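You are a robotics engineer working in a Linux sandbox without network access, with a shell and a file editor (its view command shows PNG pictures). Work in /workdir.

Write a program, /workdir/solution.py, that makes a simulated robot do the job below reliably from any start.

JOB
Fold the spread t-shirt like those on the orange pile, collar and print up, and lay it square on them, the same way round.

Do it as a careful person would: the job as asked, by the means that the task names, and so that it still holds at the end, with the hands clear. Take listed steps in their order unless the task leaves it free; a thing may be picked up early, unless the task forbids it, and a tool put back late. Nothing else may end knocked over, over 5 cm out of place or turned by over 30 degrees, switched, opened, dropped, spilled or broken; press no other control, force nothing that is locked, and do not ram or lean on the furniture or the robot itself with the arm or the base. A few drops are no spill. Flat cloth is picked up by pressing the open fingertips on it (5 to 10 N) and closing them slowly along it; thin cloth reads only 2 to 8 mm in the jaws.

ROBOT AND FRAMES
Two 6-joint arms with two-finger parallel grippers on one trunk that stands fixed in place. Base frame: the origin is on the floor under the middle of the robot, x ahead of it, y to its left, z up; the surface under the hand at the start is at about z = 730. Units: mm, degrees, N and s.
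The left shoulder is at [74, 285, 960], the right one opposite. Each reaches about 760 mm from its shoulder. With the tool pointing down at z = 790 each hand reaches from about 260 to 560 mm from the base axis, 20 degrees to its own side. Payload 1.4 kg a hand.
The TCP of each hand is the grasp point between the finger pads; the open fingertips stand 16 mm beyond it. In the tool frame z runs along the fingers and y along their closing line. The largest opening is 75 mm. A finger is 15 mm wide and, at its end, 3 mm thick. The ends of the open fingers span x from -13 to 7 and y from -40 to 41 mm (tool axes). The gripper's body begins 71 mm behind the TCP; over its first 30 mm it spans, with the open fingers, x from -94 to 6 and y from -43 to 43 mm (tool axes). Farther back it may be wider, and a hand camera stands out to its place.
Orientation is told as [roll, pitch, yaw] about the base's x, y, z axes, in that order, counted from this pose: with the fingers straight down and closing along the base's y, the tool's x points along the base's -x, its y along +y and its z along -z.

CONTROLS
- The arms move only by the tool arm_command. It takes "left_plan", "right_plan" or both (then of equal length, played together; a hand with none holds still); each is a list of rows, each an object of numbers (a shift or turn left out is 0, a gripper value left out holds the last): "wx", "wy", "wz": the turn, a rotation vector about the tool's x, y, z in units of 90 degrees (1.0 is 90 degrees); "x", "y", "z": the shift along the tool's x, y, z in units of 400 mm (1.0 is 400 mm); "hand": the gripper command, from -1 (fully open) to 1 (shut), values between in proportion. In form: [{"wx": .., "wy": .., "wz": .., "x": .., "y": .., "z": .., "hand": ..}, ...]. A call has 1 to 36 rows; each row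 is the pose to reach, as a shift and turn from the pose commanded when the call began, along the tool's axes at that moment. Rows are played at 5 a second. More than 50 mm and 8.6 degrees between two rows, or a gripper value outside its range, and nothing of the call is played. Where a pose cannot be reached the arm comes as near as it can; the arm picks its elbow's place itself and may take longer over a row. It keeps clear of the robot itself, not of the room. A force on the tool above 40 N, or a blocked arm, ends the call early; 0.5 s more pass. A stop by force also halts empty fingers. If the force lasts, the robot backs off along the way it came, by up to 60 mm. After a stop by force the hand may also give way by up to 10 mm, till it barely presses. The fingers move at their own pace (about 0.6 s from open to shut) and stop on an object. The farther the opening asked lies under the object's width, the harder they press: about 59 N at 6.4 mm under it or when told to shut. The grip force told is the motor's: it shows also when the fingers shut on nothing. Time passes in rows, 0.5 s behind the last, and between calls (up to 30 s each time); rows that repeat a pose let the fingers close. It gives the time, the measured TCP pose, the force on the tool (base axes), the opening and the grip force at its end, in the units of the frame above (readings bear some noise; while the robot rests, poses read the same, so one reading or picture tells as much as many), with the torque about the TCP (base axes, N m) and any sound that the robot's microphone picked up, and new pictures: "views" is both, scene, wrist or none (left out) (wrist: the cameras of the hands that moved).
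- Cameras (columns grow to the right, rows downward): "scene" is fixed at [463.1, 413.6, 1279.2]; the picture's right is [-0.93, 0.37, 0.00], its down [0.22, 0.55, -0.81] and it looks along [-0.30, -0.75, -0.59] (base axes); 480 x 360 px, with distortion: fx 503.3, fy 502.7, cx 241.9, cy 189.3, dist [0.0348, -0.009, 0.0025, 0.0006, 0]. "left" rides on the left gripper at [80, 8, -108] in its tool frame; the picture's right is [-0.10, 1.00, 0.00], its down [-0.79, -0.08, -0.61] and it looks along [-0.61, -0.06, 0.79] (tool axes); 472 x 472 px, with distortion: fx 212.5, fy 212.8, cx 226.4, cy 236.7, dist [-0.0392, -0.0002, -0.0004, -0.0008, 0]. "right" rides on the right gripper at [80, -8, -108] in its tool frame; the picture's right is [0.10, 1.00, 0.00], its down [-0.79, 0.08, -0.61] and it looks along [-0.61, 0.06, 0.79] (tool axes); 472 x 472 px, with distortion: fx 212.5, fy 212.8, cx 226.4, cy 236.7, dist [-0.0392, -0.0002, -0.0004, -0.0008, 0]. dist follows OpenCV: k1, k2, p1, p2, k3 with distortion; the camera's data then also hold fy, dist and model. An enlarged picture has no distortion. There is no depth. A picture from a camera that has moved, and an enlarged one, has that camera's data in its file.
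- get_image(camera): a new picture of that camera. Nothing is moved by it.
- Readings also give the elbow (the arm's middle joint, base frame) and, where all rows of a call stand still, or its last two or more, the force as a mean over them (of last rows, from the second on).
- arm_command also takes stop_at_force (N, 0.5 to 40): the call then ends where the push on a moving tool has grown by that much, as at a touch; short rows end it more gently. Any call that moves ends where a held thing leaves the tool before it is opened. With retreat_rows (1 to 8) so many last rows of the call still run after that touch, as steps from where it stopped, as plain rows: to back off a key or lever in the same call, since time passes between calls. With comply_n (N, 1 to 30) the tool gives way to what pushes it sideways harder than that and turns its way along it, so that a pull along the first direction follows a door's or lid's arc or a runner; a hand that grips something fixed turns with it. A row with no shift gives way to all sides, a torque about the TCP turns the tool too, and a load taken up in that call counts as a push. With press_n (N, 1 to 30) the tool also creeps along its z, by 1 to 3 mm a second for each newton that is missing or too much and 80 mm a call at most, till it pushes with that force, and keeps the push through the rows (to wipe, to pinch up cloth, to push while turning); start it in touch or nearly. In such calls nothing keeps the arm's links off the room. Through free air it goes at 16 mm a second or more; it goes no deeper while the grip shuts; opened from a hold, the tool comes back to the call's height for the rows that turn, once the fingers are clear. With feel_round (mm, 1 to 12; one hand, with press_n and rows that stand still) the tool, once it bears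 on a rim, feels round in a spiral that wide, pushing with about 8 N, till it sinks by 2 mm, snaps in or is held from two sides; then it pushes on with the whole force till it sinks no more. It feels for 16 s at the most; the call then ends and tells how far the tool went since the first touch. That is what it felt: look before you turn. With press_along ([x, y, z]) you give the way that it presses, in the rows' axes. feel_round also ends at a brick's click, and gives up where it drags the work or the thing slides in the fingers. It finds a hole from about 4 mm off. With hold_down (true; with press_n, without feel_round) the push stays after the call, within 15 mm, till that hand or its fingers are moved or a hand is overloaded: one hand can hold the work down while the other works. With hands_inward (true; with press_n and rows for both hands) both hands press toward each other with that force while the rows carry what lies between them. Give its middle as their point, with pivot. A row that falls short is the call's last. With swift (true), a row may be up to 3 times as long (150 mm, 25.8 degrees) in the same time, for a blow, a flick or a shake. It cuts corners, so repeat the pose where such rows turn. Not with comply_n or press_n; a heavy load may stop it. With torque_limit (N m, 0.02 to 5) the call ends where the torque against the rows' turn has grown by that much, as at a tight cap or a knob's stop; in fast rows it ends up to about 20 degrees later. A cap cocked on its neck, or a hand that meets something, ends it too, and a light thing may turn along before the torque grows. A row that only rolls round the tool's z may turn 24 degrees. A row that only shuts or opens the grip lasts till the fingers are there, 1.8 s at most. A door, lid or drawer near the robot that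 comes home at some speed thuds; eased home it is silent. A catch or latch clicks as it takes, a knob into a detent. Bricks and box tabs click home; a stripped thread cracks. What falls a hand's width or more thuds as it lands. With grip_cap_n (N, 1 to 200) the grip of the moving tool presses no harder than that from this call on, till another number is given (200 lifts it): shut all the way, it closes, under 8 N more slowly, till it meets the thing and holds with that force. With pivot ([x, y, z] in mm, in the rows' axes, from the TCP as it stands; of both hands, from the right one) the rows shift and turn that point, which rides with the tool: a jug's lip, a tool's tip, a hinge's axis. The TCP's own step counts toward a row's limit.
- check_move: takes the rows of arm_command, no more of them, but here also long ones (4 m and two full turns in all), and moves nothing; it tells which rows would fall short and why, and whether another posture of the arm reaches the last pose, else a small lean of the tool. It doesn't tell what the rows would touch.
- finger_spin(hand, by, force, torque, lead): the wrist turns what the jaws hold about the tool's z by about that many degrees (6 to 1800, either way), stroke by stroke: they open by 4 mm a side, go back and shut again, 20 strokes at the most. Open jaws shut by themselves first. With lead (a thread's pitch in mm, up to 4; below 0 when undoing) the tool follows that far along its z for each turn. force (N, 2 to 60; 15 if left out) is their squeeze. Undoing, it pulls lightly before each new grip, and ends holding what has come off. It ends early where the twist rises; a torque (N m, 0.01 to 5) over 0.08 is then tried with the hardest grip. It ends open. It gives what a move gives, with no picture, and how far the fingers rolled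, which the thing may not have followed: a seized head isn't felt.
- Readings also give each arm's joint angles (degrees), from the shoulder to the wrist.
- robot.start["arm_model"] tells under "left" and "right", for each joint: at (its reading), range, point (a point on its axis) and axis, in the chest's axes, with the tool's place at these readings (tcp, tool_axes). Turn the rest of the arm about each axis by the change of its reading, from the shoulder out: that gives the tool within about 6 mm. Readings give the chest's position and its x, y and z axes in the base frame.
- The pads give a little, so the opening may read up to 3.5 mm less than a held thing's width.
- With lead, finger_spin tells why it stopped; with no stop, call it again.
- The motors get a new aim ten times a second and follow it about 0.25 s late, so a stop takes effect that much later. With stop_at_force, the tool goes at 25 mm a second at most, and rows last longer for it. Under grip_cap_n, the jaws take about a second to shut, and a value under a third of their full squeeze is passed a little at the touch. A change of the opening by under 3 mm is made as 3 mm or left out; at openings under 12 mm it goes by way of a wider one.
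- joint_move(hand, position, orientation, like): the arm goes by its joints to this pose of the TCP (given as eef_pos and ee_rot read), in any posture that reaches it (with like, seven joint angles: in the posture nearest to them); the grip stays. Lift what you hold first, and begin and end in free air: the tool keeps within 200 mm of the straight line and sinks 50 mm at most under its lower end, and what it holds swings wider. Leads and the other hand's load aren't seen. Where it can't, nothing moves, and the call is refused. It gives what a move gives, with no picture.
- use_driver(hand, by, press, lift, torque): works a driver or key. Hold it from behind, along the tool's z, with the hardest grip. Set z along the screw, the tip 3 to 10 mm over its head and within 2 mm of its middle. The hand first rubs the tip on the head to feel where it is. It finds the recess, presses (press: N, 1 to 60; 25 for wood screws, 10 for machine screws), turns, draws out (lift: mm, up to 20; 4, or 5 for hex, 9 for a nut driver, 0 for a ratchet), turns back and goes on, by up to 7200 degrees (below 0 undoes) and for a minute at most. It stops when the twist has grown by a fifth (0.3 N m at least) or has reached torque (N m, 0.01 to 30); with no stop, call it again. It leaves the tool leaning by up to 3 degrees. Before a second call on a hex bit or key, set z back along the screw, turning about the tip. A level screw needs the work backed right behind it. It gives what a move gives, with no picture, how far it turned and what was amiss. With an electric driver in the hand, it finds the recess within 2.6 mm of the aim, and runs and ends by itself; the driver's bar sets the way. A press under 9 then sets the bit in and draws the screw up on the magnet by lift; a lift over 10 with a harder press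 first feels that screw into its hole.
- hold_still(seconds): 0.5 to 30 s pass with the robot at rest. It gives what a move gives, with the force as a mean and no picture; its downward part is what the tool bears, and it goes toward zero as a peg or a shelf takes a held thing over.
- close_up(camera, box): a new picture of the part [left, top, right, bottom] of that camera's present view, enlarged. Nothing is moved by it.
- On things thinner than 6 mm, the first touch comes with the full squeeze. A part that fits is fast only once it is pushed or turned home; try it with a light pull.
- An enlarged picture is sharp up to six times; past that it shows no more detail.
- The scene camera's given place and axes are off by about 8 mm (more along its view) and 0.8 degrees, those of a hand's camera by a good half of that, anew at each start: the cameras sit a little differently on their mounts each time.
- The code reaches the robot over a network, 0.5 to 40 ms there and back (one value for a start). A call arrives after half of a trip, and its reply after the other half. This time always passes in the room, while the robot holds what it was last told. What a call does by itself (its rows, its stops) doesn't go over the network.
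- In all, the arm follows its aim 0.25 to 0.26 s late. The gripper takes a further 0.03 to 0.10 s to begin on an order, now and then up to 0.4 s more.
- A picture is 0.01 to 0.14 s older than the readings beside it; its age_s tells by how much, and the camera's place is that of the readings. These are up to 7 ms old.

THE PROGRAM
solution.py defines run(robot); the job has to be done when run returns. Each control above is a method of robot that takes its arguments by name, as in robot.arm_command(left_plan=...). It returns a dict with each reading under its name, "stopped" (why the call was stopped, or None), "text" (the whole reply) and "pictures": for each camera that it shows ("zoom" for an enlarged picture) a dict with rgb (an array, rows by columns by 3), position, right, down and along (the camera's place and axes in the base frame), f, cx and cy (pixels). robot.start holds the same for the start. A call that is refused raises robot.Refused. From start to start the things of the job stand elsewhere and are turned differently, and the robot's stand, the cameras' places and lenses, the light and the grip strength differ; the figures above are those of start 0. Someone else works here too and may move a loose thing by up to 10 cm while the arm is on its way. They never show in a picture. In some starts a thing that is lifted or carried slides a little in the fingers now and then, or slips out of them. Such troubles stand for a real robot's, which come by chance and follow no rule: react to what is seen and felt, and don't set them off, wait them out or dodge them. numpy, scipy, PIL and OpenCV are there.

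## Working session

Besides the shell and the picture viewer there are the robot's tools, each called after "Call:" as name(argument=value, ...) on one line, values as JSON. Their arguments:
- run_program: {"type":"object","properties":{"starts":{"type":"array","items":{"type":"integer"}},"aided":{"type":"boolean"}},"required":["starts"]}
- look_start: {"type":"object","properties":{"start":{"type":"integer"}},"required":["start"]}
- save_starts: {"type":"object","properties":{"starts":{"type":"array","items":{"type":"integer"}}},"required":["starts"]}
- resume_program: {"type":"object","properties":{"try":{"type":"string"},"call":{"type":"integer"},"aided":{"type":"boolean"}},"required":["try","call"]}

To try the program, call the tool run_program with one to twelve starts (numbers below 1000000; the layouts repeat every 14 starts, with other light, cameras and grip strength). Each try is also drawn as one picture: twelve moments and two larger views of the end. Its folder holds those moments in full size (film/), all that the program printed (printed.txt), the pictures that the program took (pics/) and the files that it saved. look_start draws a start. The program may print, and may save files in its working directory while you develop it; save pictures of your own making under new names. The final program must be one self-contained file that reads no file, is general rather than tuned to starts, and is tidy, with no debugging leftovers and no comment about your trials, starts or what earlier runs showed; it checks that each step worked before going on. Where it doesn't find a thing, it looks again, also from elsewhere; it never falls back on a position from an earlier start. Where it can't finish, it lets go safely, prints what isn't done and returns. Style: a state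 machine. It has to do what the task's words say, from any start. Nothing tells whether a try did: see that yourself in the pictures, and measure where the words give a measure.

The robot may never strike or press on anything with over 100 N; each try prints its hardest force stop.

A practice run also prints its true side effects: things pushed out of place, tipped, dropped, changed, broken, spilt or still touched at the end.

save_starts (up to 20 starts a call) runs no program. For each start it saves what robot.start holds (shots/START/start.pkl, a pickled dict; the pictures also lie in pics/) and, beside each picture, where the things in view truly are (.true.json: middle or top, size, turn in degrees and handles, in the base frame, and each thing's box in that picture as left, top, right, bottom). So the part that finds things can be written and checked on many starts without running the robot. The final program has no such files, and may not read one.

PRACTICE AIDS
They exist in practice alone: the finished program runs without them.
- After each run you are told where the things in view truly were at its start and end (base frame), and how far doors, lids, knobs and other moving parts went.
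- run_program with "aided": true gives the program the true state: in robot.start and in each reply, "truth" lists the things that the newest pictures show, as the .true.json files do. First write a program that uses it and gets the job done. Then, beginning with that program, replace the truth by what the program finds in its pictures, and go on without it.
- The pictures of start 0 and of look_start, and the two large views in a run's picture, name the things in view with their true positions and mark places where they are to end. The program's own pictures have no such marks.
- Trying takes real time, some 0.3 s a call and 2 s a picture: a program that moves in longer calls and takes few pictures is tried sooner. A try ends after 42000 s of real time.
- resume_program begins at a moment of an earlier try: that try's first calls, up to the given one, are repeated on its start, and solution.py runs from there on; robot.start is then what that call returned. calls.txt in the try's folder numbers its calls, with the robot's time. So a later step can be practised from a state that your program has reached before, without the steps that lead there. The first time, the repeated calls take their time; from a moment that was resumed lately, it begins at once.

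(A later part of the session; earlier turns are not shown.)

```bash
cd /workdir; cat p3_vision.py p4_motion.py
```

```text
# ---------------------------------------------------------------- pictures

ARM_SPREAD = np.array([1.0, 1.0, 1.8, 2.5, 2.2, 2.2, 0.6, 0.6, 0.6, 4.0, 4.0, 4.0])
HAND_VIEW_SPREAD = np.array([0.5, 0.5, 0.4, 2.5, 2.5, 2.5])
SCENE_VIEW_SPREAD = np.array([0.7, 0.7, 0.7, 7.0, 7.0, 7.0])
FINGER_OUTLINES = ([(155, 190), (192, 190), (188, 300), (30, 310), (70, 265)],
                   [(268, 190), (305, 190), (385, 265), (420, 310), (268, 300)])
SHUT_FINGER_OUTLINE = [(185, 188), (275, 188), (360, 300), (100, 300)]


class View:
    """One picture: its orange patches, their outlines as rays, and the camera's place."""

    def __init__(self, picture, arm=None):
        self.arm = arm
        self.origin = np.array(picture["position"], float)
        self.axes = np.array([picture["right"], picture["down"], picture["along"]], float).T
        self.lens = np.array([[picture["f"], 0, picture["cx"]],
                              [0, picture.get("fy", picture["f"]), picture["cy"]], [0, 0, 1]])
        self.distortion = np.array(picture.get("dist", np.zeros(5)), float)
        self.rgb = cv2.GaussianBlur(picture["rgb"].astype(np.float32), (0, 0), 0.7)
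        self.hidden = np.zeros(self.rgb.shape[:2], np.uint8)
        self.spread = SCENE_VIEW_SPREAD
        if arm:
            self.spread = HAND_VIEW_SPREAD
            R = arm.reading[1]
            mount = np.block([[R, np.zeros((3, 3))], [np.zeros((3, 3)), R]])
            self.coupling = np.hstack([arm.twists(*arm.reading, self.origin), mount])
            self.hidden[298:] = 1
            for outline in FINGER_OUTLINES if arm.opening > 70 else [SHUT_FINGER_OUTLINE]:
                cv2.fillPoly(self.hidden, [np.array(outline)], 1)
            if 15 < arm.opening <= 70:
                cv2.fillPoly(self.hidden, [cv2.convexHull(np.vstack(FINGER_OUTLINES))], 1)
        orange = self.orange()
        contours = [c for c in cv2.findContours(orange, cv2.RETR_EXTERNAL, cv2.CHAIN_APPROX_NONE)[0]
                    if cv2.contourArea(c) > 200]
        self.cloth = cv2.drawContours(np.zeros_like(orange), contours, -1, 1, -1)
        self.printed = cv2.erode(self.cloth, np.ones((7, 7), np.uint8)) & (1 - orange)
        self.edge = self.rays(np.vstack([np.zeros((0, 2))] + [self.refine(c[:, 0]) for c in contours])[::3])

    def orange(self):
        """The pixels that are much warmer than the grey table; glare pales the cloth, so bright ones need less."""
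        red, green, blue = np.moveaxis(self.rgb, 2, 0)
        warmth = (red - blue) / (red + green + blue + 12)
        grey = (warmth < 0.14) & (red + green + blue > 200) & (self.hidden == 0)
        cast = np.median(warmth[grey]) if grey.sum() > 500 else 0.0
        least = cast + np.interp(red, [40, 100, 190, 235], [0.25, 0.19, 0.165, 0.125])
        found = (warmth > least) & (red > 1.08 * green) & (self.hidden == 0)
        return cv2.morphologyEx(found.astype(np.uint8), cv2.MORPH_OPEN, np.ones((3, 3), np.uint8))

    def refine(self, contour):
        """Sub-pixel points where the cloth borders on the table."""
        along = (np.roll(contour, -3, 0) - np.roll(contour, 3, 0)).astype(float)
        normal = along[:, ::-1] * [-1, 1] / (np.linalg.norm(along, axis=1)[:, None] + 1e-9)
        steps = np.arange(-4, 4.1, 0.5)
        grid = (contour[:, None] + normal[:, None] * steps[:, None]).astype(np.float32)
        profile = cv2.remap(self.rgb, grid[..., 0], grid[..., 1], cv2.INTER_LINEAR)
        inner, outer = profile[:, :3].mean(1), profile[:, -2:].mean(1)
        cast = (outer[:, 0] + 3) / (outer[:, 2] + 3)
        tint = profile[..., 0] - np.clip(cast, 0.6, 1.6)[:, None] * profile[..., 2]
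        high, low = tint[:, :3].mean(1), tint[:, -2:].mean(1)
        share = np.clip((tint - low[:, None]) / np.maximum(high - low, 1)[:, None], 0, 1)
        offset = steps[0] - 0.25 + 0.5 * share.sum(1)
        fringe = cv2.dilate(np.pad(self.hidden, 1, constant_values=1), np.ones((9, 9), np.uint8))[1:-1, 1:-1]
        good = ((high - low > 15) & (cast < 1.6) & (np.abs(offset) < 2.5) & (outer.sum(1) > 0.4 * inner.sum(1))
                & (fringe[contour[:, 1], contour[:, 0]] == 0))
        return (contour + normal * offset[:, None])[good]

    def rays(self, pixels):
        if len(pixels) == 0:
            return np.zeros((0, 3))
        flat = cv2.undistortPoints(np.asarray(pixels, float).reshape(-1, 1, 2), self.lens, self.distortion)[:, 0]
        return np.c_[flat, np.ones(len(flat))]

    def error(self):
        return self.coupling @ self.arm.error if self.arm else np.zeros(6)

    def camera(self, error=None):
        error = self.error() if error is None else error
        return self.origin + error[3:], turn(error[:3]) @ self.axes

    def ground(self, rays, z, error=None):
        """Where rays meet the level z."""
        origin, axes = self.camera(error)
        d = rays @ axes.T
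        return origin[:2] + d[:, :2] * ((z - origin[2]) / np.minimum(d[:, 2:], -0.02))

    def pixels(self, xy, z):
        """Where points on the level z appear; far off the picture if they are out of view."""
        origin, axes = self.camera()
        d = (np.concatenate([xy, np.full_like(xy[..., :1], z)], axis=-1) - origin) @ axes
        flat = d[..., :2] / np.maximum(d[..., 2:], 1.0)
        r2 = (flat ** 2).sum(-1, keepdims=True)
        k1, k2 = self.distortion[:2]
        pixel = flat * (1 + k1 * r2 + k2 * r2 ** 2) * self.lens.diagonal()[:2] + self.lens[:2, 2]
        pixel[(r2[..., 0] > 3.5) | (d[..., 2] < 1)] = -9
        return pixel.astype(np.float32)

    def sample(self, image, xy, z):
        """The image's values at a grid of points on the level z, and which of them are in sight."""
        pixel = self.pixels(xy, z)
        return tuple(cv2.remap(layer, pixel[..., 0], pixel[..., 1], cv2.INTER_NEAREST)
                     for layer in (image, 1 - self.hidden))

    def evidence(self, xy, z):
        """1 where the grid shows cloth, -1 where it shows something else, 0 where it is hidden."""
        cloth, seen = self.sample(self.cloth, xy, z)
        return (2.0 * cloth - 1) * seen

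    def ignore(self, polygon, z):
        """Forget the cloth that lies within or close to a polygon."""
        rows, columns = np.nonzero(self.cloth)
        near = depth_in(polygon, self.ground(self.rays(np.c_[columns, rows]), z)) > -20
        self.cloth[rows[near], columns[near]] = 0
        self.hidden[rows[near], columns[near]] = 1
        self.edge = self.edge[depth_in(polygon, self.ground(self.edge, z)) <= -20]

    def keep_edges(self, polygon, z):
        """Forget the outline points that lie outside a polygon."""
        self.edge = self.edge[depth_in(polygon, self.ground(self.edge, z)) > 0]

    def border(self, point, outward, z):
        """How far beyond a point the cloth ends in this direction, or None if that is not in sight."""
        steps = np.arange(-45, 45, 0.5)
        seen = self.evidence(grid(np.r_[point, bearing(outward)], steps, np.array([-6.0, 0.0, 6.0])), z).mean(1)
        ends = [i for i in range(10, len(steps) - 16) if seen[i - 10:i].min() > 0 and seen[i + 3:i + 16].max() < 0
                and seen[i] <= 0]
        return min(steps[ends], key=abs) if ends else None

    def ink(self, centre, z, radius=80.0):
        """The middle of the print that lies near a point, or None."""
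        xy = grid(np.r_[centre, 0], *[np.arange(-radius, radius, 1.5)] * 2)
        found = (self.sample(self.printed, xy, z)[0] > 0) & (np.linalg.norm(xy - centre, axis=2) < radius)
        return xy[found].mean(0) if found.sum() > 60 else None


def depth_in(polygon, points):
    """How far inside a polygon each point lies; negative outside."""
    outline = polygon.astype(np.float32)
    return np.array([cv2.pointPolygonTest(outline, (float(x), float(y)), True) for x, y in points])


def grid(pose, us, vs):
    return place(pose, np.stack(np.meshgrid(us, vs, indexing="ij"), axis=-1))


def nearest_on(polygon, points):
    """For each point: the nearest side, the place along it, that side's normal and the distance."""
    sides = np.roll(polygon, -1, 0) - polygon
    share = np.clip(((points[:, None] - polygon) * sides).sum(2) / ((sides ** 2).sum(1) + 1e-9), 0, 1)
    away = points[:, None] - polygon - share[..., None] * sides
    side = (away ** 2).sum(2).argmin(1)
    every = np.arange(len(points))
    away = away[every, side]
    distance = np.linalg.norm(away, axis=1)
    return side, share[every, side][:, None], away / (distance[:, None] + 1e-9), distance


def fit(shape, guess, spread, views, learn=False, rough=12.0):
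    """Fit shape(parameters) -> (polygon, z) to the outlines in the views.

    Each camera may be a little off; with learn, the arms' calibration is fitted too.  Returns
    the parameters, the calibration and each view's share of outline points that agree.
    """
    n = len(guess)
    arms = sorted({view.arm for view in views if view.arm and learn}, key=lambda arm: arm.side)
    column = {arm: n + 6 * len(views) + 12 * k for k, arm in enumerate(arms)}
    prior = np.concatenate([guess, np.zeros(6 * len(views) + 12 * len(arms))])
    weight = np.concatenate([spread] + [view.spread for view in views] + [ARM_SPREAD] * len(arms)) ** -2.0
    x = prior.copy()
    for arm in arms:
        x[column[arm]:column[arm] + 12] = arm.error
    for scale in np.r_[np.geomspace(rough, 1.0, 9), 1.0, 1.0]:
        polygon, z = shape(x[:n])
        moved = [shape(x[:n] + 0.01 * step) for step in np.eye(n)]
        normal_matrix, slope, agree = np.diag(weight), weight * (x - prior), []
        for k, view in enumerate(views):
            own = slice(n + 6 * k, n + 6 * k + 6)
            shared = slice(column[view.arm], column[view.arm] + 12) if view.arm in column else None
            error = x[own] + (view.coupling @ x[shared] if shared else view.error())
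            points = view.ground(view.edge, z, error)
            side, share, normal, distance = nearest_on(polygon, points)
            origin = view.camera(error)[0]
            ray = np.c_[points - origin[:2], np.full(len(points), z - origin[2])]
            lean = (ray[:, :2] * normal).sum(1) / ray[:, 2]
            plane = np.c_[normal, -lean]
            per_pixel = np.linalg.norm(ray, axis=1) * np.linalg.norm(plane, axis=1) / view.lens[0, 0]
            J = np.zeros((len(points), len(x)))
            J[:, own] = np.c_[np.radians(np.cross(ray, plane)), plane]
            if shared:
                J[:, shared] = J[:, own] @ view.coupling
            for i, (other, other_z) in enumerate(moved):
                change = (other - polygon) / 0.01
                change = change[side] * (1 - share) + change[(side + 1) % len(polygon)] * share
                J[:, i] = lean * (other_z - z) / 0.01 - (change * normal).sum(1)
            near = distance < 25 + 4 * scale
            noise = np.hypot(per_pixel, 0.8)
            w = near / (1 + (distance / noise / scale) ** 2) / (noise * max(1.5, scale)) ** 2
            normal_matrix += J.T @ (J * w[:, None])
            slope += J.T @ (w * distance)
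            agree.append(np.sum(distance < 2.5 * noise) / max(near.sum(), 15))
        x -= np.linalg.solve(normal_matrix, slope)
    return x[:n], {arm: x[column[arm]:column[arm] + 12] for arm in arms}, np.array(agree)


def likeness(views, polygon, z, reach=np.inf):
    """How well an outline parts cloth from table in a band along it, within reach of the cameras: 1 at best."""
    low, high = polygon.min(0) - 40, polygon.max(0) + 40
    xy = grid(np.zeros(3), np.arange(low[0], high[0], 7.0), np.arange(low[1], high[1], 7.0))
    depth = depth_in(polygon, xy.reshape(-1, 2)).reshape(xy.shape[:2])
    wanted = np.sign(depth) * ((np.abs(depth) > 10) & (np.abs(depth) < 40))
    votes = np.array([wanted * view.evidence(xy, z) * (np.linalg.norm(xy - view.origin[:2], axis=2) < reach)
                      for view in views])
    return float(np.mean([(side * votes).sum() / max(np.abs(side * votes).sum(), 1) for side in (wanted > 0, wanted < 0)]))


def mirrored(half, other=None):
    other = half if other is None else other
    return np.vstack([half, other[:0:-1] * [1, -1]])


def folded_half(top, bottom):
    """Half the pattern with its side folded in along a line from v = top (u = 0) to v = bottom (hem)."""
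    u = np.interp(top + (bottom - top) * 0.06, PATTERN[2:7, 1], PATTERN[2:7, 0])
    return np.vstack([PATTERN[:4], [(u, top + (bottom - top) * u / LENGTH), (LENGTH, bottom)]])


def spread_shape(p):
    return place(p, mirrored(PATTERN)), CLOTH


def flipped_shape(p):
    """The shirt with the side at negative v folded in."""
    return place(p, mirrored(PATTERN, folded_half(p[3], p[4]))), CLOTH + 1


def strip_shape(p):
    return place(p, mirrored(folded_half(p[5], p[6]), folded_half(p[3], p[4]))), CLOTH + 4


def folded_shape(p):
    """A shirt folded in two: its pose, then its length, its width and the height of its outline."""
    half = np.vstack([folded_half(p[4] / 2, p[4] / 2)[:-1], (p[3], p[4] / 2)])
    return place(p, mirrored(half)), p[5]


def search(views, outline, z, angles, cell=8.0):
    """The pose at which an outline best covers the cloth in the views, and how well (1 at best)."""
    xs, ys = np.arange(0, 950, cell), np.arange(-850, 850, cell)
    seen = sum(view.evidence(grid(np.zeros(3), xs, ys), z) for view in views)
    seen = np.clip(seen, -1, 1).astype(np.float32)
    centre, size, best = outline.mean(0), int(340 / cell), (-np.inf, None)
    for angle in angles:
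        corners = place(np.array([0, 0, angle]), outline - centre) / cell + size
        inside = cv2.fillPoly(np.zeros((2 * size + 1,) * 2, np.uint8), [np.round(corners[:, ::-1]).astype(np.int32)], 1)
        ring = cv2.dilate(inside, np.ones((9, 9), np.uint8)) - inside
        kernel = inside.astype(np.float32) - ring
        score = cv2.filter2D(seen, -1, kernel / np.abs(kernel).sum(), borderType=cv2.BORDER_CONSTANT)
        i, j = np.unravel_index(score.argmax(), score.shape)
        if score[i, j] > best[0]:
            best = score[i, j], np.r_[place(np.array([xs[i], ys[j], angle]), -centre), angle]
    return best[1], best[0]


# ---------------------------------------------------------------- motion

OPEN, SHUT = 75.0, 0.0
HOVER = 85.0
PINCH_FORCE = 7.0
PARK = {"left": (np.array([310.0, 430.0, 990.0]), tool(0, 5)), "right": (np.array([310.0, -430.0, 990.0]), tool(0, 5))}


def raised(pose, lift):
    return pose[0] + UP * lift, pose[1]


def subdivide(starts, routes, step, spin):
    """Rows through the routes' poses, the same number for each hand, none longer than step and spin."""
    paths, last = {side: [] for side in routes}, dict(starts)
    for poses in zip(*routes.values()):
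        legs = {side: (p - last[side][0], turn_of(last[side][1].T @ R)) for side, (p, R) in zip(routes, poses)}
        count = max(max(np.linalg.norm(shift) / step, np.linalg.norm(w) / spin) for shift, w in legs.values())
        for side, (shift, w) in legs.items():
            p, R = last[side]
            shares = np.linspace(0, 1, max(1, int(np.ceil(count))) + 1)[1:]
            paths[side] += [(p + shift * share, R @ turn(w * share)) for share in shares]
        last = dict(zip(routes, poses))
    return paths


class Hands:
    """Both arms, moved through true poses in the base frame."""

    def __init__(self, robot):
        self.robot = robot
        self.arms = {side: Arm(side, robot.start) for side in SIDES}

    def views(self, reply):
        return [View(picture, self.arms.get(name)) for name, picture in reply["pictures"].items()]

    def look(self, *cameras):
        return [view for camera in cameras for view in self.views(self.robot.get_image(camera=camera))]

    def send(self, paths, openings=None):
        """Command these poses row by row; an opening is one width or a width for each row."""
        count = len(next(iter(paths.values())))
        for first in range(0, count, 36):
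            plans = {side: [self.arms[side].row(*pose) for pose in path[first:first + 36]]
                     for side, path in paths.items()}
            for side, opening in (openings or {}).items():
                for row, width in zip(plans[side], np.broadcast_to(opening, count)[first:]):
                    row["hand"] = float(1 - 2 * width / OPEN)
            reply = self.robot.arm_command(**{side + "_plan": plan for side, plan in plans.items()})
            for arm in self.arms.values():
                arm.read(reply)
            ended_early = reply["stopped"] or next((key for key in reply if "out of reach" in key), None)
            for side, path in paths.items():
                self.arms[side].told = self.arms[side].reading if ended_early else path[first:first + 36][-1]
            if ended_early:
                for side in paths:
                    self.arms[side].goal = self.arms[side].pose
                raise Trouble(ended_early)

    def move(self, routes, openings=None, step=42.0, spin=7.5, rest=0):
        """Go through each hand's poses in straight lines."""
        paths = subdivide({side: self.arms[side].goal for side in routes}, routes, step, spin)
        aims = {side: self.arms[side].aims(path + path[-1:] * rest) for side, path in paths.items()}
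        for side, route in routes.items():
            self.arms[side].goal = route[-1]
        self.send(subdivide({side: self.arms[side].told for side in routes}, aims, 49.0, 8.4), openings)

    def possible(self, routes):
        """True if the robot itself sees no trouble in going through these poses."""
        plans = {side + "_plan": [arm.row(*arm.nudged(*pose, -arm.error[:6])) for pose in routes[side]]
                 for side, arm in self.arms.items()}
        return "fall short" not in self.robot.check_move(**plans)["text"]

    def go(self, poses, openings=None, **pace):
        self.move({side: [pose] for side, pose in poses.items()}, openings, **pace)

    def reset(self):
        """Command each arm, in free air, to where it reads, so that its commanded pose is known exactly."""
        for side, arm in self.arms.items():
            p, R = arm.told = arm.reading
            orientation = Rotation.from_matrix(R @ tool(0).T).as_euler("xyz", degrees=True)
            arm.read(self.robot.joint_move(hand=side, position=p.tolist(), orientation=orientation.tolist(), like=arm.angles))
            arm.goal = arm.pose

    def grip(self, openings):
        self.send({side: [self.arms[side].told] * np.size(width) for side, width in openings.items()}, openings)

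    def press(self, poses, force):
        """Come down from above onto these poses and bear on what lies there with about this force."""
        self.go({side: raised(pose, 25) for side, pose in poses.items()}, step=28.0)
        self.go({side: raised(pose, 12) for side, pose in poses.items()})
        arms = [self.arms[side] for side in poses]
        idle = {arm: np.clip(arm.force[2], -1, 3) for arm in arms}
        aims = {arm.side: arm.aims([raised(poses[arm.side], 3)]) for arm in arms}
        for arm in arms:
            arm.goal = poses[arm.side]
            aims[arm.side].append(arm.bearing_down(aims[arm.side][0], force))
        for _ in range(4):
            self.send(subdivide({arm.side: arm.told for arm in arms}, aims, 12.0, 4.0))
            short = {arm: np.clip(force + idle[arm] - arm.force[2], -4, 4) for arm in arms}
            if max(map(abs, short.values())) < 2.0:
                break
            aims = {arm.side: [arm.bearing_down(arm.told, 0.8 * short[arm])] for arm in arms}
```

```bash
cd /workdir; sed -n 1,290p p5_job.py
```

```text
# ---------------------------------------------------------------- the job

PILE_TOP = TABLE + 60
PILE_FORM = [187.0, 166.0, PILE_TOP - 4]
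SQUARE = np.array([(-1, -1), (1, -1), (1, 1), (-1, 1)]) * 90.0
WIDTH, DEPTH = 168.0, 185.0  # of the folded shirt
FOLD = WIDTH / 2
MIDDLE = np.array([185.0, 0.0])  # of the spread shirt's weight
GYRATION = 140.0
DRAG_SPOTS = [(50, 35), (60, 100), (100, 160), (125, 195), (170, 115), (235, 115), (300, 115), (365, 115), (365, 40)]
READY_ANGLE = 42.0
FLIP_GRIPS = {"left": (368.0, FOLD + 5), "right": (60.0, FOLD + 5)}
FLIP_OPENING, EDGE_OPENING = 50.0, 48.0
WORK_Y, HEM_Y = 75.0, 100.0
HANG = (222.0, 1045.0)
LAY = [(245.0, 1022.0), (400.0, 895.0), (510.0, 785.0), (552.0, 748.0)]

# A grip on an edge: its place, the edge's outward direction, the hand's yaw, how far in it bites, the hand's least tilt.
Edge = namedtuple("Edge", "uv outward yaw bite tilt", defaults=[-30])
SIDE_EDGES = {"left": Edge(np.array([370.0, HALF_BODY]), 90, 0, 27), "right": Edge(np.array([130.0, 221.4]), 58, -32, 30)}
SIDE_LOOP = {"left": 8.0, "right": 14.0}  # cloth taken up by the fold's round

# Yaw, tilt and roll that keep the hands apart while they hold both shoulders.
RISING = {"left": (-25, 33, -10), "right": (30, 14, 22)}
ALOFT = {"left": (5, 15, -33), "right": (18, 24, 30)}
LANDING = {"left": (3, 20, -30), "right": (20, 28, 30)}
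# The shoulders' way, as distance from the hem and height: the draw, on to the top of the arc, and down.
DRAW, ARC_UP, ARC_DOWN, LANDED = (262, 150), [(185, 150), (140, 135)], [(100, 105), (68, 62)], (41, 20)
PIVOT = 185.0  # the fold's distance from the hem
CORNER, CORNER_BITE = 7.0, 30.0
BITE_ROLL, BITE_SLIDE, BITE_DEPTH, BITE_CLEARANCE = 40.0, 32.0, 18.0, 4.0
LIFT, ARCH = 140.0, [(45, 85), (110, 55)]
# A smoothing stroke: where on the laid shirt it begins, its direction, and how much of it one finger alone makes.
STROKES = [((70, 10), 90, 1), ((70, -10), -90, 1), ((130, 10), 90, 1), ((130, -10), -90, 1)]
STROKE_OPENING, STROKE_HEIGHT, STROKE_FORCE = 15.0, 10.0, 2.0

SURVEY_SPOTS = [(440, 30), (490, 110), (400, -50)]
PILE_SPOTS = [(360, -420), (460, -320), (330, -550)]
MOST_DRAGS, MOST_SETBACKS = 8, 5

# The form that each state works on, its nominal sizes, and the directions in which it may lie.
FORMS = {"shift": (spread_shape, [], range(-180, 180, 6)),
         "side": (flipped_shape, [FOLD] * 2, range(60, 121, 6)),
         "halve": (strip_shape, [FOLD] * 4, range(60, 121, 6)),
         "carry": (folded_shape, [DEPTH, WIDTH, CLOTH + 12], range(-180, 180, 6))}
LEFT_TO_DO = {"survey": "the shirt is not folded", "shift": "the shirt is not folded", "flip": "the shirt is not folded",
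              "side": "the shirt is only partly folded", "halve": "the shirt is only partly folded",
              "carry": "the shirt is not on the pile", "smooth": "the shirt is not smoothed", "inspect": "the shirt does not lie square on the pile"}


def attitude(yaw, skew, tilt, roll):
    return tool(yaw + skew, 0, roll) @ turn([0, -tilt, 0])


def dragged(pose, spots, moves, steps=8):
    """Middle and direction of the spread shirt after a fingertip has dragged each spot by each move."""
    finger, middle = np.array(spots, float), np.tile(place(pose, MIDDLE), (len(spots), 1))
    angle, step = np.full(len(spots), pose[2]), moves / steps
    for _ in range(steps):
        arm = finger - middle
        spin = (arm[:, 0] * step[:, 1] - arm[:, 1] * step[:, 0]) / (GYRATION ** 2 + (arm ** 2).sum(1))
        c, s = np.cos(spin), np.sin(spin)
        finger = finger + step
        middle = finger - np.c_[c * arm[:, 0] - s * arm[:, 1], s * arm[:, 0] + c * arm[:, 1]]
        angle = angle + np.degrees(spin)
    return middle, angle


def find_folded(view, form):
    """The folded shirt of about this form that a view shows print up, or None; the print tells which end is which."""
    pose = search([view], *folded_shape(np.r_[0, 0, 0, form]), range(0, 360, 10), 6.0)[0]
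    middle = place(pose, (form[0] / 2, 0))
    ink = view.ink(middle, form[2])
    if ink is None:
        return None
    angle = wrap(pose[2] + 90 * np.round(wrap(bearing(ink - middle) - pose[2]) / 90))
    return np.r_[middle - heading(angle) * form[0] / 2, angle, form]


class Job:
    """The state machine: each state is a method that returns the name of the next."""

    def __init__(self, robot):
        self.hands = Hands(robot)
        self.arms = self.hands.arms
        self.first = self.hands.views(robot.start)
        self.shape, self.shirt = spread_shape, None
        self.pile = self.pile_middle = None
        self.drags, self.setbacks = 0, []

    def step(self, state):
        """Carry out one state; trouble leads to recover, and too much of it to give_up."""
        try:
            return getattr(self, state)()
        except (Trouble, self.hands.robot.Refused) as trouble:
            print(f"{state}: {trouble}")
            self.note("TROUBLE", trouble)
            self.setbacks.append(state)
            if state == "give_up":
                return None
            return "recover" if len(self.setbacks) < MOST_SETBACKS else "give_up"

    def note(self, *things):
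        pass

    def note_look(self, *cameras):
        pass

    # ------------------------------------------------------------ seeing

    def look_at(self, sights):
        """Pictures from each hand's (point, yaw, distance)."""
        poses = {side: self.arms[side].viewing(*sight) for side, sight in sights.items()}
        self.hands.go(poses, dict.fromkeys(poses, OPEN), rest=1)
        return self.hands.look(*poses)

    def overview(self, middle, distance=400.0):
        x, y = np.clip(middle, (380, -60), (500, 120))
        return self.look_at({"left": (at((x, y + 150), CLOTH), -10, distance),
                             "right": (at((x, y - 150), CLOTH), 10, distance)}) + self.hands.look("scene")

    def without_pile(self, views):
        for view in views:
            for z in (TABLE, PILE_TOP):
                view.ignore(self.pile_middle + SQUARE, z)
        return views

    def outline(self, shirt=None):
        return self.shape(self.shirt if shirt is None else shirt)

    def middle(self):
        polygon = self.outline()[0]
        return (polygon.min(0) + polygon.max(0)) / 2

    def locate(self, views, spread, swing=18):
        """Find the shirt in the form that it should have by now, and measure that form."""
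        guess = self.shirt.copy()
        if likeness(views, *self.outline()) < 0.6:
            form = self.outline(np.r_[0, 0, 0, guess[3:]])
            guess[:3] = search(views, *form, guess[2] + np.arange(-swing, swing + 1, 6))[0]
        shirt = fit(self.shape, guess, spread, views, rough=20.0)[0]
        like = likeness(views, *self.outline(shirt))
        self.note("located", shirt, like, likeness(views, *self.outline()))
        if like < 0.6:
            raise Trouble("the shirt does not look as it should")
        self.shirt = shirt

    def track(self, view):
        """The shirt's pose as one hand's camera sees it from close by."""
        form = self.shirt[3:]
        self.without_pile([view])
        pose = fit(lambda p: self.shape(np.r_[p, form]), self.shirt[:3], (7, 7, 1.5), [view])[0]
        like = likeness([view], *self.outline(np.r_[pose, form]), reach=280)
        self.note("tracked", view.arm.side, pose - self.shirt[:3], like)
        if like < 0.45:
            raise Trouble("the shirt has been moved")
        return np.r_[pose, form]

    def pile_view(self, middle, second=False):
        return self.look_at({"right": (at(middle, PILE_TOP), *((-50, 270) if second else (0, 340)))})[0]

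    def find_pile(self):
        """Measure the pile's top shirt, looking first where the pile was last seen."""
        for spot in ([] if self.pile is None else [self.pile_middle]) + PILE_SPOTS:
            views = [self.pile_view(spot)]
            views[0].ignore(*self.outline())
            guess = find_folded(views[0], PILE_FORM)
            if guess is None:
                continue
            views.append(self.pile_view(place(guess, (guess[3] / 2, 0)), second=True))
            views[1].ignore(*self.outline())
            pile = fit(folded_shape, guess, [20, 20, 10, 10, 10, 2], views)[0]
            self.note("pile", pile, likeness(views, *folded_shape(pile)))
            if likeness(views, *folded_shape(pile)) > 0.75:
                self.pile, self.pile_middle = pile, place(pile, (pile[3] / 2, 0))
                return
        raise Trouble("the pile is not to be seen")

    def find_hem(self, hem):
        """The frame at the middle of the hem, as the left hand sees it while the shoulders hang over it."""
        def end(p):
            return place(p, [(-300, -p[3]), (0, -p[3]), (0, p[3]), (-300, p[3])]), CLOTH + 6

        view, half = self.hands.look("left")[0], self.shirt[[4, 6]].mean()
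        view.keep_edges(place(hem, [(-120, -half - 45), (50, -half - 45), (50, half + 45), (-120, half + 45)]), CLOTH)
        found, _, agree = fit(end, np.r_[hem, half], [15, 18, 4, 3], [view], rough=20.0)
        self.note("hem", found[:3], found[:3] - hem, agree, len(view.edge))
        return found[:3] if agree[0] > 0.7 else hem

    # ------------------------------------------------------------ handling

    def approach(self, side, pose):
        p, R = pose
        return [self.arms[side].holding(p + R @ FINGERTIP + UP * lift, R) for lift in (HOVER + 40, HOVER)]

    def hover(self, poses):
        """Bring the open hands over these poses; returns each one's picture."""
        if not all(poses.values()):
            raise Trouble("the shirt lies out of reach")
        self.hands.move({side: self.approach(side, pose) for side, pose in poses.items()}, dict.fromkeys(poses, OPEN), rest=1)
        return dict(zip(poses, self.hands.look(*poses)))

    def pinch(self, poses, opening, slides):
        """Press the fingertips on the cloth and close them along it, each hand sliding as told meanwhile.

        Returns where the point that each hand holds lay before.
        """
        self.hands.go({side: raised(pose, 48) for side, pose in poses.items()}, dict.fromkeys(poses, opening))
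        self.hands.press(poses, PINCH_FORCE)
        like = max(likeness([view], *self.outline(), reach=280) for view in self.without_pile(self.hands.look(*poses)))
        self.note("pressed", like)
        if like < 0.4:
            raise Trouble("the shirt has been moved")
        held = {side: self.arms[side].tip[:2] + slides[side] for side in poses}
        shares = np.linspace(0, 1, 6)[1:]
        paths = {}
        for side in poses:
            arm, slide = self.arms[side], at(slides[side], 0)
            paths[side] = [(arm.told[0] + slide * share, arm.told[1]) for share in shares]
            arm.goal = arm.goal[0] + slide, arm.goal[1]
        self.hands.send(paths, dict.fromkeys(poses, opening * (1 - shares)))
        self.hands.grip(dict.fromkeys(poses, SHUT))
        self.note_look(*poses)
        self.check_hold(poses, "the fingers did not catch the cloth")
        return held

    def check_hold(self, sides, complaint="the cloth slipped from the fingers"):
        if any(self.arms[side].opening < 1.0 for side in sides):
            raise Trouble(complaint)

    def take_edges(self, edges):
        """Take the cloth by its edge: one finger bears on it, the other sweeps the edge in from the table.

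        Returns the point of the shirt that each hand holds, and by how much the two hands' ideas of a place differ.
        """
        def poses_at(points):
            return {side: self.arms[side].touching(at(points[side] + outward[side] * (EDGE_OPENING / 2 - edge.bite), CLOTH),
                                                   wrap(self.shirt[2] + edge.yaw), least=edge.tilt)
                    for side, edge in edges.items()}

        outward = {side: heading(self.shirt[2] + edge.outward) for side, edge in edges.items()}
        points = {side: place(self.shirt, edge.uv) for side, edge in edges.items()}
        poses, offsets = poses_at(points), {}
        for side, view in self.hover(poses).items():
            point = place(self.track(view), edges[side].uv)
            offsets[side] = point - points[side]
            points[side] = point + outward[side] * (view.border(point, outward[side], CLOTH) or 0)
        poses = {side: pose or poses[side] for side, pose in poses_at(points).items()}
        held = self.pinch(poses, EDGE_OPENING, {side: -outward[side] * EDGE_OPENING / 2 for side in edges})
        grips = {side: local(self.shirt, held[side] - offsets[side]) for side in edges}
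        self.shirt[:2] += np.mean([self.arms[side].tip[:2] - held[side] for side in edges], axis=0)
        return grips, {side: offsets[side] - np.mean(list(offsets.values()), axis=0) for side in edges}

    def release(self, opening, sweep=(0, 0), lift=0.0):
        """Let go with both hands, brush over what was pinched so that it falls flat, and rise."""
        self.check_hold(SIDES)
        self.note_look(*SIDES, "scene")
        self.hands.grip(dict.fromkeys(SIDES, opening))
        goals = {side: arm.goal for side, arm in self.arms.items()}
        self.hands.move({side: [self.arms[side].holding(p + R @ FINGERTIP + at(np.multiply(sweep, share), z), R)
                                for share, z in ((0.5, lift), (1, lift), (1.1, 35), (0.5, 110))]
                         for side, (p, R) in goals.items()}, step=28.0)

    def drag(self, side, route):
        other = SIDES[side == "left"]
        self.hands.go({side: raised(route[0], HOVER), other: PARK[other]}, {side: SHUT})
        self.hands.press({side: route[0]}, 4.0)
        arm = self.arms[side]
        depth = arm.told[0][2] - arm.nudged(*route[0], -arm.error[:6])[0][2]
        told = [arm.nudged(*raised(pose, depth), -arm.error[:6]) for pose in route[1:]]
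        self.hands.send(subdivide({side: arm.told}, {side: told}, 22.0, 7.5))
        arm.goal = route[-1]
        self.hands.go({side: raised(route[-1], HOVER)}, step=35.0)

    def flip_poses(self, shirts):
        return {side: self.arms[side].touching(at(place(shirt, FLIP_GRIPS[side]), CLOTH), wrap(shirt[2]))
                for side, shirt in shirts.items()}

    def ready_to_flip(self):
        poses = self.flip_poses(dict.fromkeys(SIDES, self.shirt))
        if not all(poses.values()) or gap(self.arms, poses) < 45 or any(R[2, 2] > -0.92 for _, R in poses.values()):
            return False
        closer = {side: (p + (0, inward, 0), R) for (side, (p, R)), inward in zip(poses.items(), (-10, 10))}
        return self.hands.possible({side: self.approach(side, pose) + [pose] for side, pose in closer.items()})

    def bite(self):
        """Slide one finger under the fold of the halved shirt and close the other on it from above."""
        arm, yaw, out = self.arms["right"], self.shirt[2] + 90, heading(self.shirt[2])
        across = tool(yaw, 0, BITE_ROLL)[:, 1] * OPEN / 2
```

```bash
cd /workdir; sed -n 290,546p p5_job.py; cat wrap.py solution.py
```

```text
        across = tool(yaw, 0, BITE_ROLL)[:, 1] * OPEN / 2
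        pose = arm.touching(at(place(self.shirt, (self.shirt[3] + 15, 0)), TABLE + 1) + across, yaw, roll=BITE_ROLL)
        self.track(self.hover({"right": pose})["right"])
        self.hands.go({"right": raised(pose, 45)})
        self.hands.press({"right": pose}, 3.0)
        skimming = raised(pose, arm.tip[2] - (pose[0] + pose[1] @ FINGERTIP)[2] + BITE_CLEARANCE)
        self.hands.go({"right": raised(skimming, 12)})
        self.hands.go({"right": skimming})
        self.note_look("right")
        self.hands.go({"right": (skimming[0] - at(out, 0) * BITE_SLIDE, skimming[1])}, step=12.0)
        shares = np.linspace(0, 1, 7)[1:]
        p, R = arm.goal
        self.hands.send({"right": arm.aims([(p - across * (1, 1, 0.75) * share, R) for share in shares])},
                        {"right": OPEN * (1 - shares)})
        self.hands.grip({"right": SHUT})
        self.note_look("right")
        arm.goal = arm.pose
        self.check_hold(["right"], "the fingers did not catch the fold")

    def stroke(self, uv, direction, share):
        """Smooth the laid shirt: set the fingers on it and part them, so that one holds while the other brushes outward."""
        arm, direction = self.arms["right"], self.pile[2] + direction
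        pose = arm.touching(at(place(self.pile, uv), PILE_TOP + STROKE_HEIGHT), (direction % 180) - 90)
        widths = np.linspace(STROKE_OPENING, OPEN, 7)[1:]
        slides = [at(heading(direction), 0) * share * (width - STROKE_OPENING) / 2 for width in widths]
        self.hands.go({"right": raised(pose, 55)}, {"right": STROKE_OPENING})
        self.hands.press({"right": pose}, STROKE_FORCE)
        self.hands.send({"right": [(arm.told[0] + slide, arm.told[1]) for slide in slides]}, {"right": widths})
        arm.goal = pose[0] + slides[-1], pose[1]
        self.hands.go({"right": raised(arm.goal, 55)}, step=28.0)

    def let_go(self):
        """Set down what is held, open the hands and take them up and apart."""
        def move_tips(shifts):
            self.hands.go({side: self.arms[side].holding(self.arms[side].tip + shift, self.arms[side].goal[1])
                           for side, shift in shifts.items()}, step=25.0)

        def drop(tip):
            over_pile = self.pile is not None and np.linalg.norm(tip[:2] - self.pile_middle) < 190
            return UP * min((PILE_TOP if over_pile else TABLE) + 30 - tip[2], 3)

        holding = {side: drop(arm.tip) for side, arm in self.arms.items() if 1.0 <= arm.opening < 10}
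        if holding:
            move_tips(holding)
            self.hands.grip(dict.fromkeys(holding, 40.0))
        for level, apart in ((TABLE + 70, 0), (PILE_TOP + 110, 50)):
            move_tips({side: (0, sign * apart, max(level - self.arms[side].tip[2], 0)) for side, sign in zip(SIDES, (1, -1))})
        self.hands.reset()
        self.hands.go(PARK, dict.fromkeys(SIDES, OPEN))

    # ------------------------------------------------------------ states

    def survey(self):
        first, self.first = self.first, []
        for spot in SURVEY_SPOTS:
            views = self.overview(spot)
            pose = search(views, mirrored(PATTERN), CLOTH, range(-180, 180, 6))[0]
            self.shirt, _, agree = fit(spread_shape, pose, [40, 40, 10], views, rough=20.0)
            self.note("spread", self.shirt, agree, likeness(views, *self.outline()))
            if likeness(views, *self.outline()) > 0.5:
                break
        else:
            raise Trouble("no spread shirt is to be seen")
        x, y = np.clip(place(self.shirt, MIDDLE), (380, -60), (480, 120))
        views += self.look_at({"left": (at((x, y + 130), CLOTH), -70, 340), "right": (at((x, y - 130), CLOTH), 70, 340)})
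        views += self.look_at({"left": (at((x + 60, y + 150), CLOTH), 35, 280),
                               "right": (at((x - 40, y - 150), CLOTH), -30, 280)})
        self.shirt, errors, agree = fit(spread_shape, self.shirt, [40, 40, 10], first + views, learn=True)
        self.note("calibrated", self.shirt, agree, *errors.values())
        if any(share < 0.6 for share, view in zip(agree, first + views) if view.arm and len(view.edge) > 60):
            raise Trouble("the pictures of the shirt do not agree")
        for arm, error in errors.items():
            arm.error = error
            arm.goal = arm.pose
        self.find_pile()
        return "shift"

    def shift(self):
        self.locate(self.without_pile(self.overview(self.middle())), [40, 40, 10], swing=60)
        if self.ready_to_flip():
            return "flip"
        middle = place(self.shirt, MIDDLE)
        goal = np.array([np.clip(middle[0], 445, 470), max(np.clip(middle[1], 0, 100), self.pile_middle[1] + 360)])
        spots = np.array([(u, v * sign) for u, v in DRAG_SPOTS for sign in (1, -1)], float)
        moves = np.array([heading(a) * d for a in range(0, 360, 10) for d in range(40, 281, 20)])
        uv, move = np.repeat(spots, len(moves), 0), np.tile(moves, (len(spots), 1))
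        xy = place(self.shirt, uv)
        ends, angles = dragged(self.shirt, xy, move)
        length = np.linalg.norm(move, axis=1)
        pushing = ((mirrored(PATTERN)[:, None] - uv) * local(np.r_[0, 0, self.shirt[2]], move)).sum(2).max(0) / length
        cost = ((((ends - goal) / [18, 45]) ** 2).sum(1) + (wrap(angles - READY_ANGLE) / 7) ** 2
                + (length / 120) ** 2 + (pushing / 90) ** 2)
        self.drags += 1
        for k in np.argsort(cost)[:400 if self.drags <= MOST_DRAGS else 0]:
            for side, arm in self.arms.items():
                yaw = bearing(xy[k] + move[k] / 2 - arm.base[:2])
                route = [arm.touching(at(xy[k] + move[k] * share, CLOTH), yaw, 34) for share in (0, 0.5, 1)]
                if all(route) and min(p[0] for p, _ in route) > 265:
                    self.note("drag", side, uv[k], move[k], ends[k], angles[k], cost[k])
                    self.drag(side, route)
                    self.shirt = np.r_[place(np.r_[ends[k], angles[k]], -MIDDLE), angles[k]]
                    return "shift"
        raise Trouble("the shirt cannot be slid within reach")

    def flip(self):
        poses = self.flip_poses(dict.fromkeys(SIDES, self.shirt))
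        closer = self.flip_poses({side: self.track(view) for side, view in self.hover(poses).items()})
        self.pinch({side: closer[side] or poses[side] for side in SIDES}, FLIP_OPENING, dict.fromkeys(SIDES, (0, 0)))
        left, right = (self.arms[side].tip[:2] for side in SIDES)
        middle, angle, half = (left + right) / 2, bearing(left - right), np.linalg.norm(left - right) / 2 + 1.5

        def follow(stations, **pace):
            self.hands.move({side: [self.arms[side].holding(at(xy + sign * half * heading(yaw), z), tool(yaw))
                                    for xy, z, yaw in stations] for side, sign in zip(SIDES, (1, -1))}, **pace)
            self.check_hold(SIDES)

        hang = np.array([HANG[0], WORK_Y])
        follow([(middle, 790, angle)], step=25.0)
        follow([(middle + (hang - middle) * share, z, angle + (90 - angle) * spun)
                for share, z, spun in ((0, 900, 0.2), (0.2, 1000, 0.6), (0.5, HANG[1], 0.9), (1, HANG[1], 1))], step=32.0, rest=2)
        self.note_look("scene")
        follow([(np.array([x, WORK_Y]), z, 90) for x, z in LAY], step=27.0)
        self.release(45.0, lift=10.0)
        self.shape = flipped_shape
        self.shirt = np.array([LAY[-1][0] + 27 - FOLD, WORK_Y - 215, 90, FOLD, FOLD])
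        return "side"

    def side(self):
        self.locate(self.without_pile(self.overview((400, self.middle()[1]))), [30, 30, 8, 15, 15])
        top, bottom = WIDTH - self.shirt[3], WIDTH - 4 - self.shirt[4]
        self.take_edges(SIDE_EDGES)
        routes = {}
        for side, edge in SIDE_EDGES.items():
            u, v = edge.uv - heading(edge.outward) * edge.bite
            fold = top + (bottom - top) * u / LENGTH + SIDE_LOOP[side]
            routes[side] = [self.arms[side].holding(
                at(place(self.shirt, (u, fold + (v - fold) * np.cos(a))), CLOTH + 14 * a / np.pi + max(v - fold, 35) * 0.75 * np.sin(a)),
                tool(self.shirt[2] + edge.yaw * np.cos(a))) for a in np.radians([40, 65, 90, 115, 140, 160, 180])]
        self.hands.move(routes, step=25.0)
        self.release(36.0, heading(self.shirt[2] - 90) * 40)
        self.shape, self.shirt = strip_shape, np.r_[self.shirt, top, bottom]
        return "halve"

    def halve(self):
        self.locate(self.without_pile(self.overview(self.middle())), [20, 20, 5, 8, 8, 20, 20])
        top, bottom = (self.shirt[5:7] - self.shirt[3:5]) / 2
        width = self.shirt[3:7].sum() / 2
        grips, offsets = self.take_edges({"left": Edge(np.array([20.0, self.shirt[5] - CORNER]), 150, -120, CORNER_BITE, 32),
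                                          "right": Edge(np.array([20.0, CORNER - self.shirt[3]]), 220, -50, CORNER_BITE, 8)})
        self.note("grips", *grips.values(), offsets["left"])
        shoulders = np.mean([u for u, _ in grips.values()])
        line = np.r_[place(self.shirt, (0, top)), self.shirt[2] + np.degrees((bottom - top) / LENGTH)]
        draw = LENGTH - (HEM_Y - line[1]) / heading(line[2])[1]
        hem = np.r_[place(line, (LENGTH - draw, 0)), line[2]]

        def station(side, back, height, attitudes):
            """A hand that holds the cloth nearer to the collar keeps farther from the fold, so that both sides are taut."""
            (u, v), radius = grips[side], np.array([back - PIVOT, height])
            back, height = (back, height) + unit(radius) * (shoulders - u)
            return self.arms[side].holding(at(place(hem, (-back, v - top)) + offsets[side], CLOTH + height),
                                           attitude(hem[2] - 90, *attitudes[side]))

        def follow(stations, **pace):
            self.hands.move({side: [station(side, *point) for point in stations] for side in SIDES}, step=25.0, **pace)
            self.check_hold(SIDES)

        lifted = LENGTH - draw - shoulders + 15
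        follow([(lifted, 35, RISING), ((lifted + DRAW[0]) / 2, DRAW[1] * 0.7, ALOFT), (*DRAW, ALOFT), (*DRAW, ALOFT)]
               + [(*point, ALOFT) for point in ARC_UP], rest=1)
        hem = self.find_hem(hem)
        follow([(*point, ALOFT) for point in ARC_DOWN] + [(*LANDED, LANDING)])
        self.release(36.0, heading(hem[2]) * 15, 25.0)
        self.shape = folded_shape
        self.shirt = np.r_[hem[:2], hem[2] - 180, DEPTH, width + 4, CLOTH + 12]
        self.hands.go({"left": self.arms["left"].holding(self.arms["left"].tip + (0, 150, 60), tool(-10))})
        self.hands.go({"left": PARK["left"]})
        return "carry"

    def carry(self):
        self.find_pile()
        views = [view for yaw, ahead in ((0, 0), (45, 40))
                 for view in self.look_at({"right": (at(place(self.shirt, (DEPTH / 2 + ahead, 0)), CLOTH), yaw, 290)})]
        self.locate(self.without_pile(views), [20, 20, 5, 12, 8, 1])
        self.bite()
        arm = self.arms["right"]
        start, yaw, spin = arm.tip[:2], self.shirt[2] + 90, wrap(self.pile[2] - self.shirt[2])
        out, (u, v) = heading(self.shirt[2]), local(self.shirt, start)
        self.note("bite", self.shirt[3] - u, v)
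        v = 0
        end = self.pile[3] - BITE_DEPTH
        route = [(start + out * 25, 25, 0), (place(self.pile, (-105, -160)), 35, 0.1), (place(self.pile, (-125, -50)), 50, 0.55),
                 (place(self.pile, (-90, v)), LIFT * 0.8, 0.95), (place(self.pile, (-20, v)), LIFT, 1)]
        lay = ARCH + [(end - 20, 26), (end, 18)]
        self.hands.move({"right": [arm.holding(at(xy, TABLE + z), tool(yaw + spin * share, 0, BITE_ROLL)) for xy, z, share in route]},
                        step=28.0)
        self.check_hold(["right"])
        self.note_look("scene", "right")

        def laying(along, z):
            tip = at(place(self.pile, (along, v)), PILE_TOP + z)
            for roll in np.arange(BITE_ROLL, -21, -5):
                R = tool(yaw + spin, 0, roll)
                if arm.clears(tip - R @ FINGERTIP, R):
                    break
            return arm.holding(tip, R)

        self.hands.move({"right": [laying(*point) for point in lay]}, step=20.0)
        self.note_look("right")
        self.hands.grip({"right": 40.0})
        p, R = arm.goal
        back = p + R @ FINGERTIP - R[:, 2] * 40 + at(heading(self.pile[2]), 0) * 8
        self.hands.move({"right": [arm.holding(back, R), arm.holding(back + UP * 90, R)]}, step=20.0)
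        return "smooth"

    def smooth(self):
        self.pile_view(self.pile_middle), self.pile_view(self.pile_middle, second=True)
        for k, stroke in enumerate(STROKES):
            self.stroke(*stroke)
            if k % 2 and k < len(STROKES) - 1:
                self.pile_view(self.pile_middle)
        return "inspect"

    def inspect(self):
        views = [self.pile_view(self.pile_middle), self.pile_view(self.pile_middle, second=True)]
        laid = fit(folded_shape, np.r_[self.pile[:5], PILE_TOP + 12], [20, 20, 8, 15, 15, 1], views, rough=20.0)[0]
        self.note("laid", laid - self.pile, likeness(views, *folded_shape(laid)))
        self.note_look("scene")
        return None

    def recover(self):
        """Let go, see what form the shirt is in, and go on from there."""
        self.let_go()
        if self.pile is None:
            return "survey"
        for spot in SURVEY_SPOTS:
            views, found = self.without_pile(self.overview(spot)), []
            for state, (shape, sizes, angles) in FORMS.items():
                shirt = np.r_[search(views, *shape(np.r_[0, 0, 0, sizes]), angles)[0], sizes]
                shirt = fit(shape, shirt, [20, 20, 6] + [8] * len(sizes), views, rough=20.0)[0]
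                found.append((likeness(views, *shape(shirt)), state, shape, shirt))
            self.note("forms", *[(state, round(like, 2)) for like, state, _, _ in found])
            like, state, shape, shirt = max(found, key=lambda entry: entry[0])
            if like > 0.75:
                self.shape, self.shirt = shape, shirt
                return state
        return "inspect" if {"carry", "inspect"} & set(self.setbacks) else "give_up"

    def give_up(self):
        print("Not done:", next(LEFT_TO_DO[state] for state in reversed(self.setbacks) if state in LEFT_TO_DO))
        self.let_go()
        return None


def run(robot):
    job, state = Job(robot), "survey"
    while state:
        state = job.step(state)
"""Development wrapper: logs, pickles and variants around core.py."""
import os, pickle, time, traceback, glob, re, shutil
import numpy as np, cv2
import core
np.set_printoptions(precision=1,suppress=True,linewidth=200)
def log(*a):
    with open('log.txt','a') as f: print(*[round(float(x),2) if isinstance(x,float) else x for x in a],file=f)
class Spy:
    def __init__(s,robot): s.r=robot; s.start=robot.start; s.Refused=robot.Refused; s.job=None; s.state='start'; s.n=0; s.k=0; s.trace=[]; s.t0=time.time(); s.last=robot.start; s.keep(robot.start)
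    def keep(s,rep):
        for name,pic in (rep.get('pictures') or {}).items():
            d={k:v for k,v in rep.items() if k not in('pictures','text','arm_model')}; d['cam']=name
            d['pic']=dict(pic,rgb=cv2.imencode('.png',pic['rgb'][...,::-1])[1])
            if s.job: d['error']={h:a.error.copy() for h,a in s.job.arms.items()}
            pickle.dump(d,open('v_%03d_%s_%s.pkl'%(s.k,s.state,name),'wb')); s.k+=1
        for t in rep.get('truth') or []:
            if 'neck' in t:
                now=np.r_[t['centre'],t['top_z'],t['neck'],np.ravel([c[:2] for c in t['own_corners']])].astype(int)
                if np.abs(now-s.__dict__.get('tr',0)).max()>2: s.tr=now; log('      T mid',now[:3],'top',now[3],'neck',now[4:7],'hem',now[7:11],'slv',now[11:])
                break
    def __getattr__(s,name):
        f=getattr(s.r,name)
        def call(**kw):
            s.n+=1
            try: rep=f(**kw)
            except s.Refused as e: log('REFUSED',name,e); raise
            if name=='get_image': pass
            elif name=='check_move': log('  check',rep['text'][:200]); return rep
            elif name=='joint_move': log('  joint_move',kw['hand'],rep['stopped'])
            else:
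                out=[]
                for h in core.SIDES:
                    if h+'_plan' in kw:
                        a=s.job.arms[h]; r=kw[h+'_plan'][-1]; p,R=a.told
                        told=(p+R@np.array([r['x'],r['y'],r['z']])*400,R@core.turn(np.array([r['wx'],r['wy'],r['wz']])*90))
                        a.read(rep); s.trace.append(dict(n=s.n,state=s.state,side=h,told=told,before=a.told,reading=a.reading,goal=a.goal,pose=a.pose,F=rep[h+'_force'],M=rep[h+'_wrist_torque'],press='press_n' in kw,rows=len(kw[h+'_plan']),op=rep[h+'_opening'],stop=rep['stopped']))
                        out.append('%s tip%s err%s told%s F%s op %.1f/%.0f'%(h[0],a.tip.round().astype(int).tolist(),(a.pose[0]-a.goal[0]).round().astype(int).tolist(),(told[0]-a.reading[0]).round().astype(int).tolist(),np.round(rep[h+'_force']).astype(int).tolist(),rep[h+'_opening'],rep[h+'_grip_force']))
                log('  #%d t%.1f r%d %s%s'%(s.n,rep['time_s'],time.time()-s.t0,'P ' if 'press_n' in kw else '',' | '.join(out).replace(', ',',')),'STOP '+rep['stopped'] if rep['stopped'] else '')
                pickle.dump(s.trace,open('trace.pkl','wb'))
            s.last={**{k:v for k,v in s.last.items() if k not in('pictures','truth')},**rep}; s.keep(s.last)
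            return rep
        return call
def key(rep): return '%.1f_%.1f_%.1f'%(rep['time_s'],rep['left_eef_pos'][0],rep['right_eef_pos'][0])
def main(robot,vary=None,until=None):
    start=int(re.search(r'start(\d+)',os.getcwd()).group(1)); shutil.copy(core.__file__,'core_used.py')
    if vary: log('variant',vary(start))
    core.Job.note=lambda self,*a: log('  >',*a); core.Job.note_look=lambda self,*c: self.hands.look(*c)
    spy=Spy(robot); state='survey'
    if robot.start['time_s']>1:
        saved=[pickle.load(open(f,'rb')) for f in glob.glob('/workdir/runs/*_start%d/state_*.pkl'%start)]
        t,state,blob=min(saved,key=lambda d:abs(d[0]-robot.start['time_s'])); job=pickle.loads(blob); job.hands.robot=spy; log('resumed',t,robot.start['time_s'],state)
    else: job=core.Job(spy)
    spy.job=job; n=0
    try:
        while state and state!=until and n<40:
            log('==',state,'after call',spy.n); spy.state=state; n+=1
            job.hands.robot=None; pickle.dump((spy.last['time_s'],state,pickle.dumps(job)),open('state_%02d_%s.pkl'%(n,state),'wb')); job.hands.robot=spy
            state=job.step(state) if hasattr(job,'step') else getattr(job,state)()
    except Exception as e:
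        log(traceback.format_exc()); print(state,repr(e)[:150])
    print('end',state,'t=%.0f real=%.0f'%(spy.last['time_s'],time.time()-spy.t0))
import sys; sys.path.insert(0,'/workdir')
import wrap, core
SYM=dict(STROKES=[((65,0),90,0),((110,0),90,0),((150,0),90,0),((65,0),90,0)])
DIA=dict(STROKES=[((85,10),120,1),((85,-10),-120,1),((135,10),90,1),((135,-10),-90,1)])
OUT=dict(STROKES=[((125,12),90,1),((125,-12),-90,1),((65,20),100,1),((65,-20),-100,1)])
B22=dict(CORNER_BITE=22,LANDED=(34,20))
LO=dict(ARCH=[(42,80),(110,46)])
LIGHT=dict(STROKE_HEIGHT=16,STROKE_FORCE=1); HARD=dict(STROKE_HEIGHT=6,STROKE_FORCE=4)
V={0:dict(),1:dict(SYM),2:dict(DIA,**B22),3:dict(OUT,**LO),4:dict(LIGHT,**B22),5:dict(SYM,**HARD,**LO),
   6:dict(DIA,**LIGHT),7:dict(OUT,**LIGHT,**B22,**LO),8:dict(HARD),9:dict(SYM,**LIGHT,**B22),10:dict(DIA,**HARD,**LO),11:dict(OUT,**B22,CORNER=4)}
D={k:getattr(core,k) for v in V.values() for k in v}
def vary(s):
    v=V.get(s%14,{})
    for k,x in {**D,**v}.items(): setattr(core,k,x)
    return {k:x for k,x in v.items()}
def run(robot): wrap.main(robot,vary)
```

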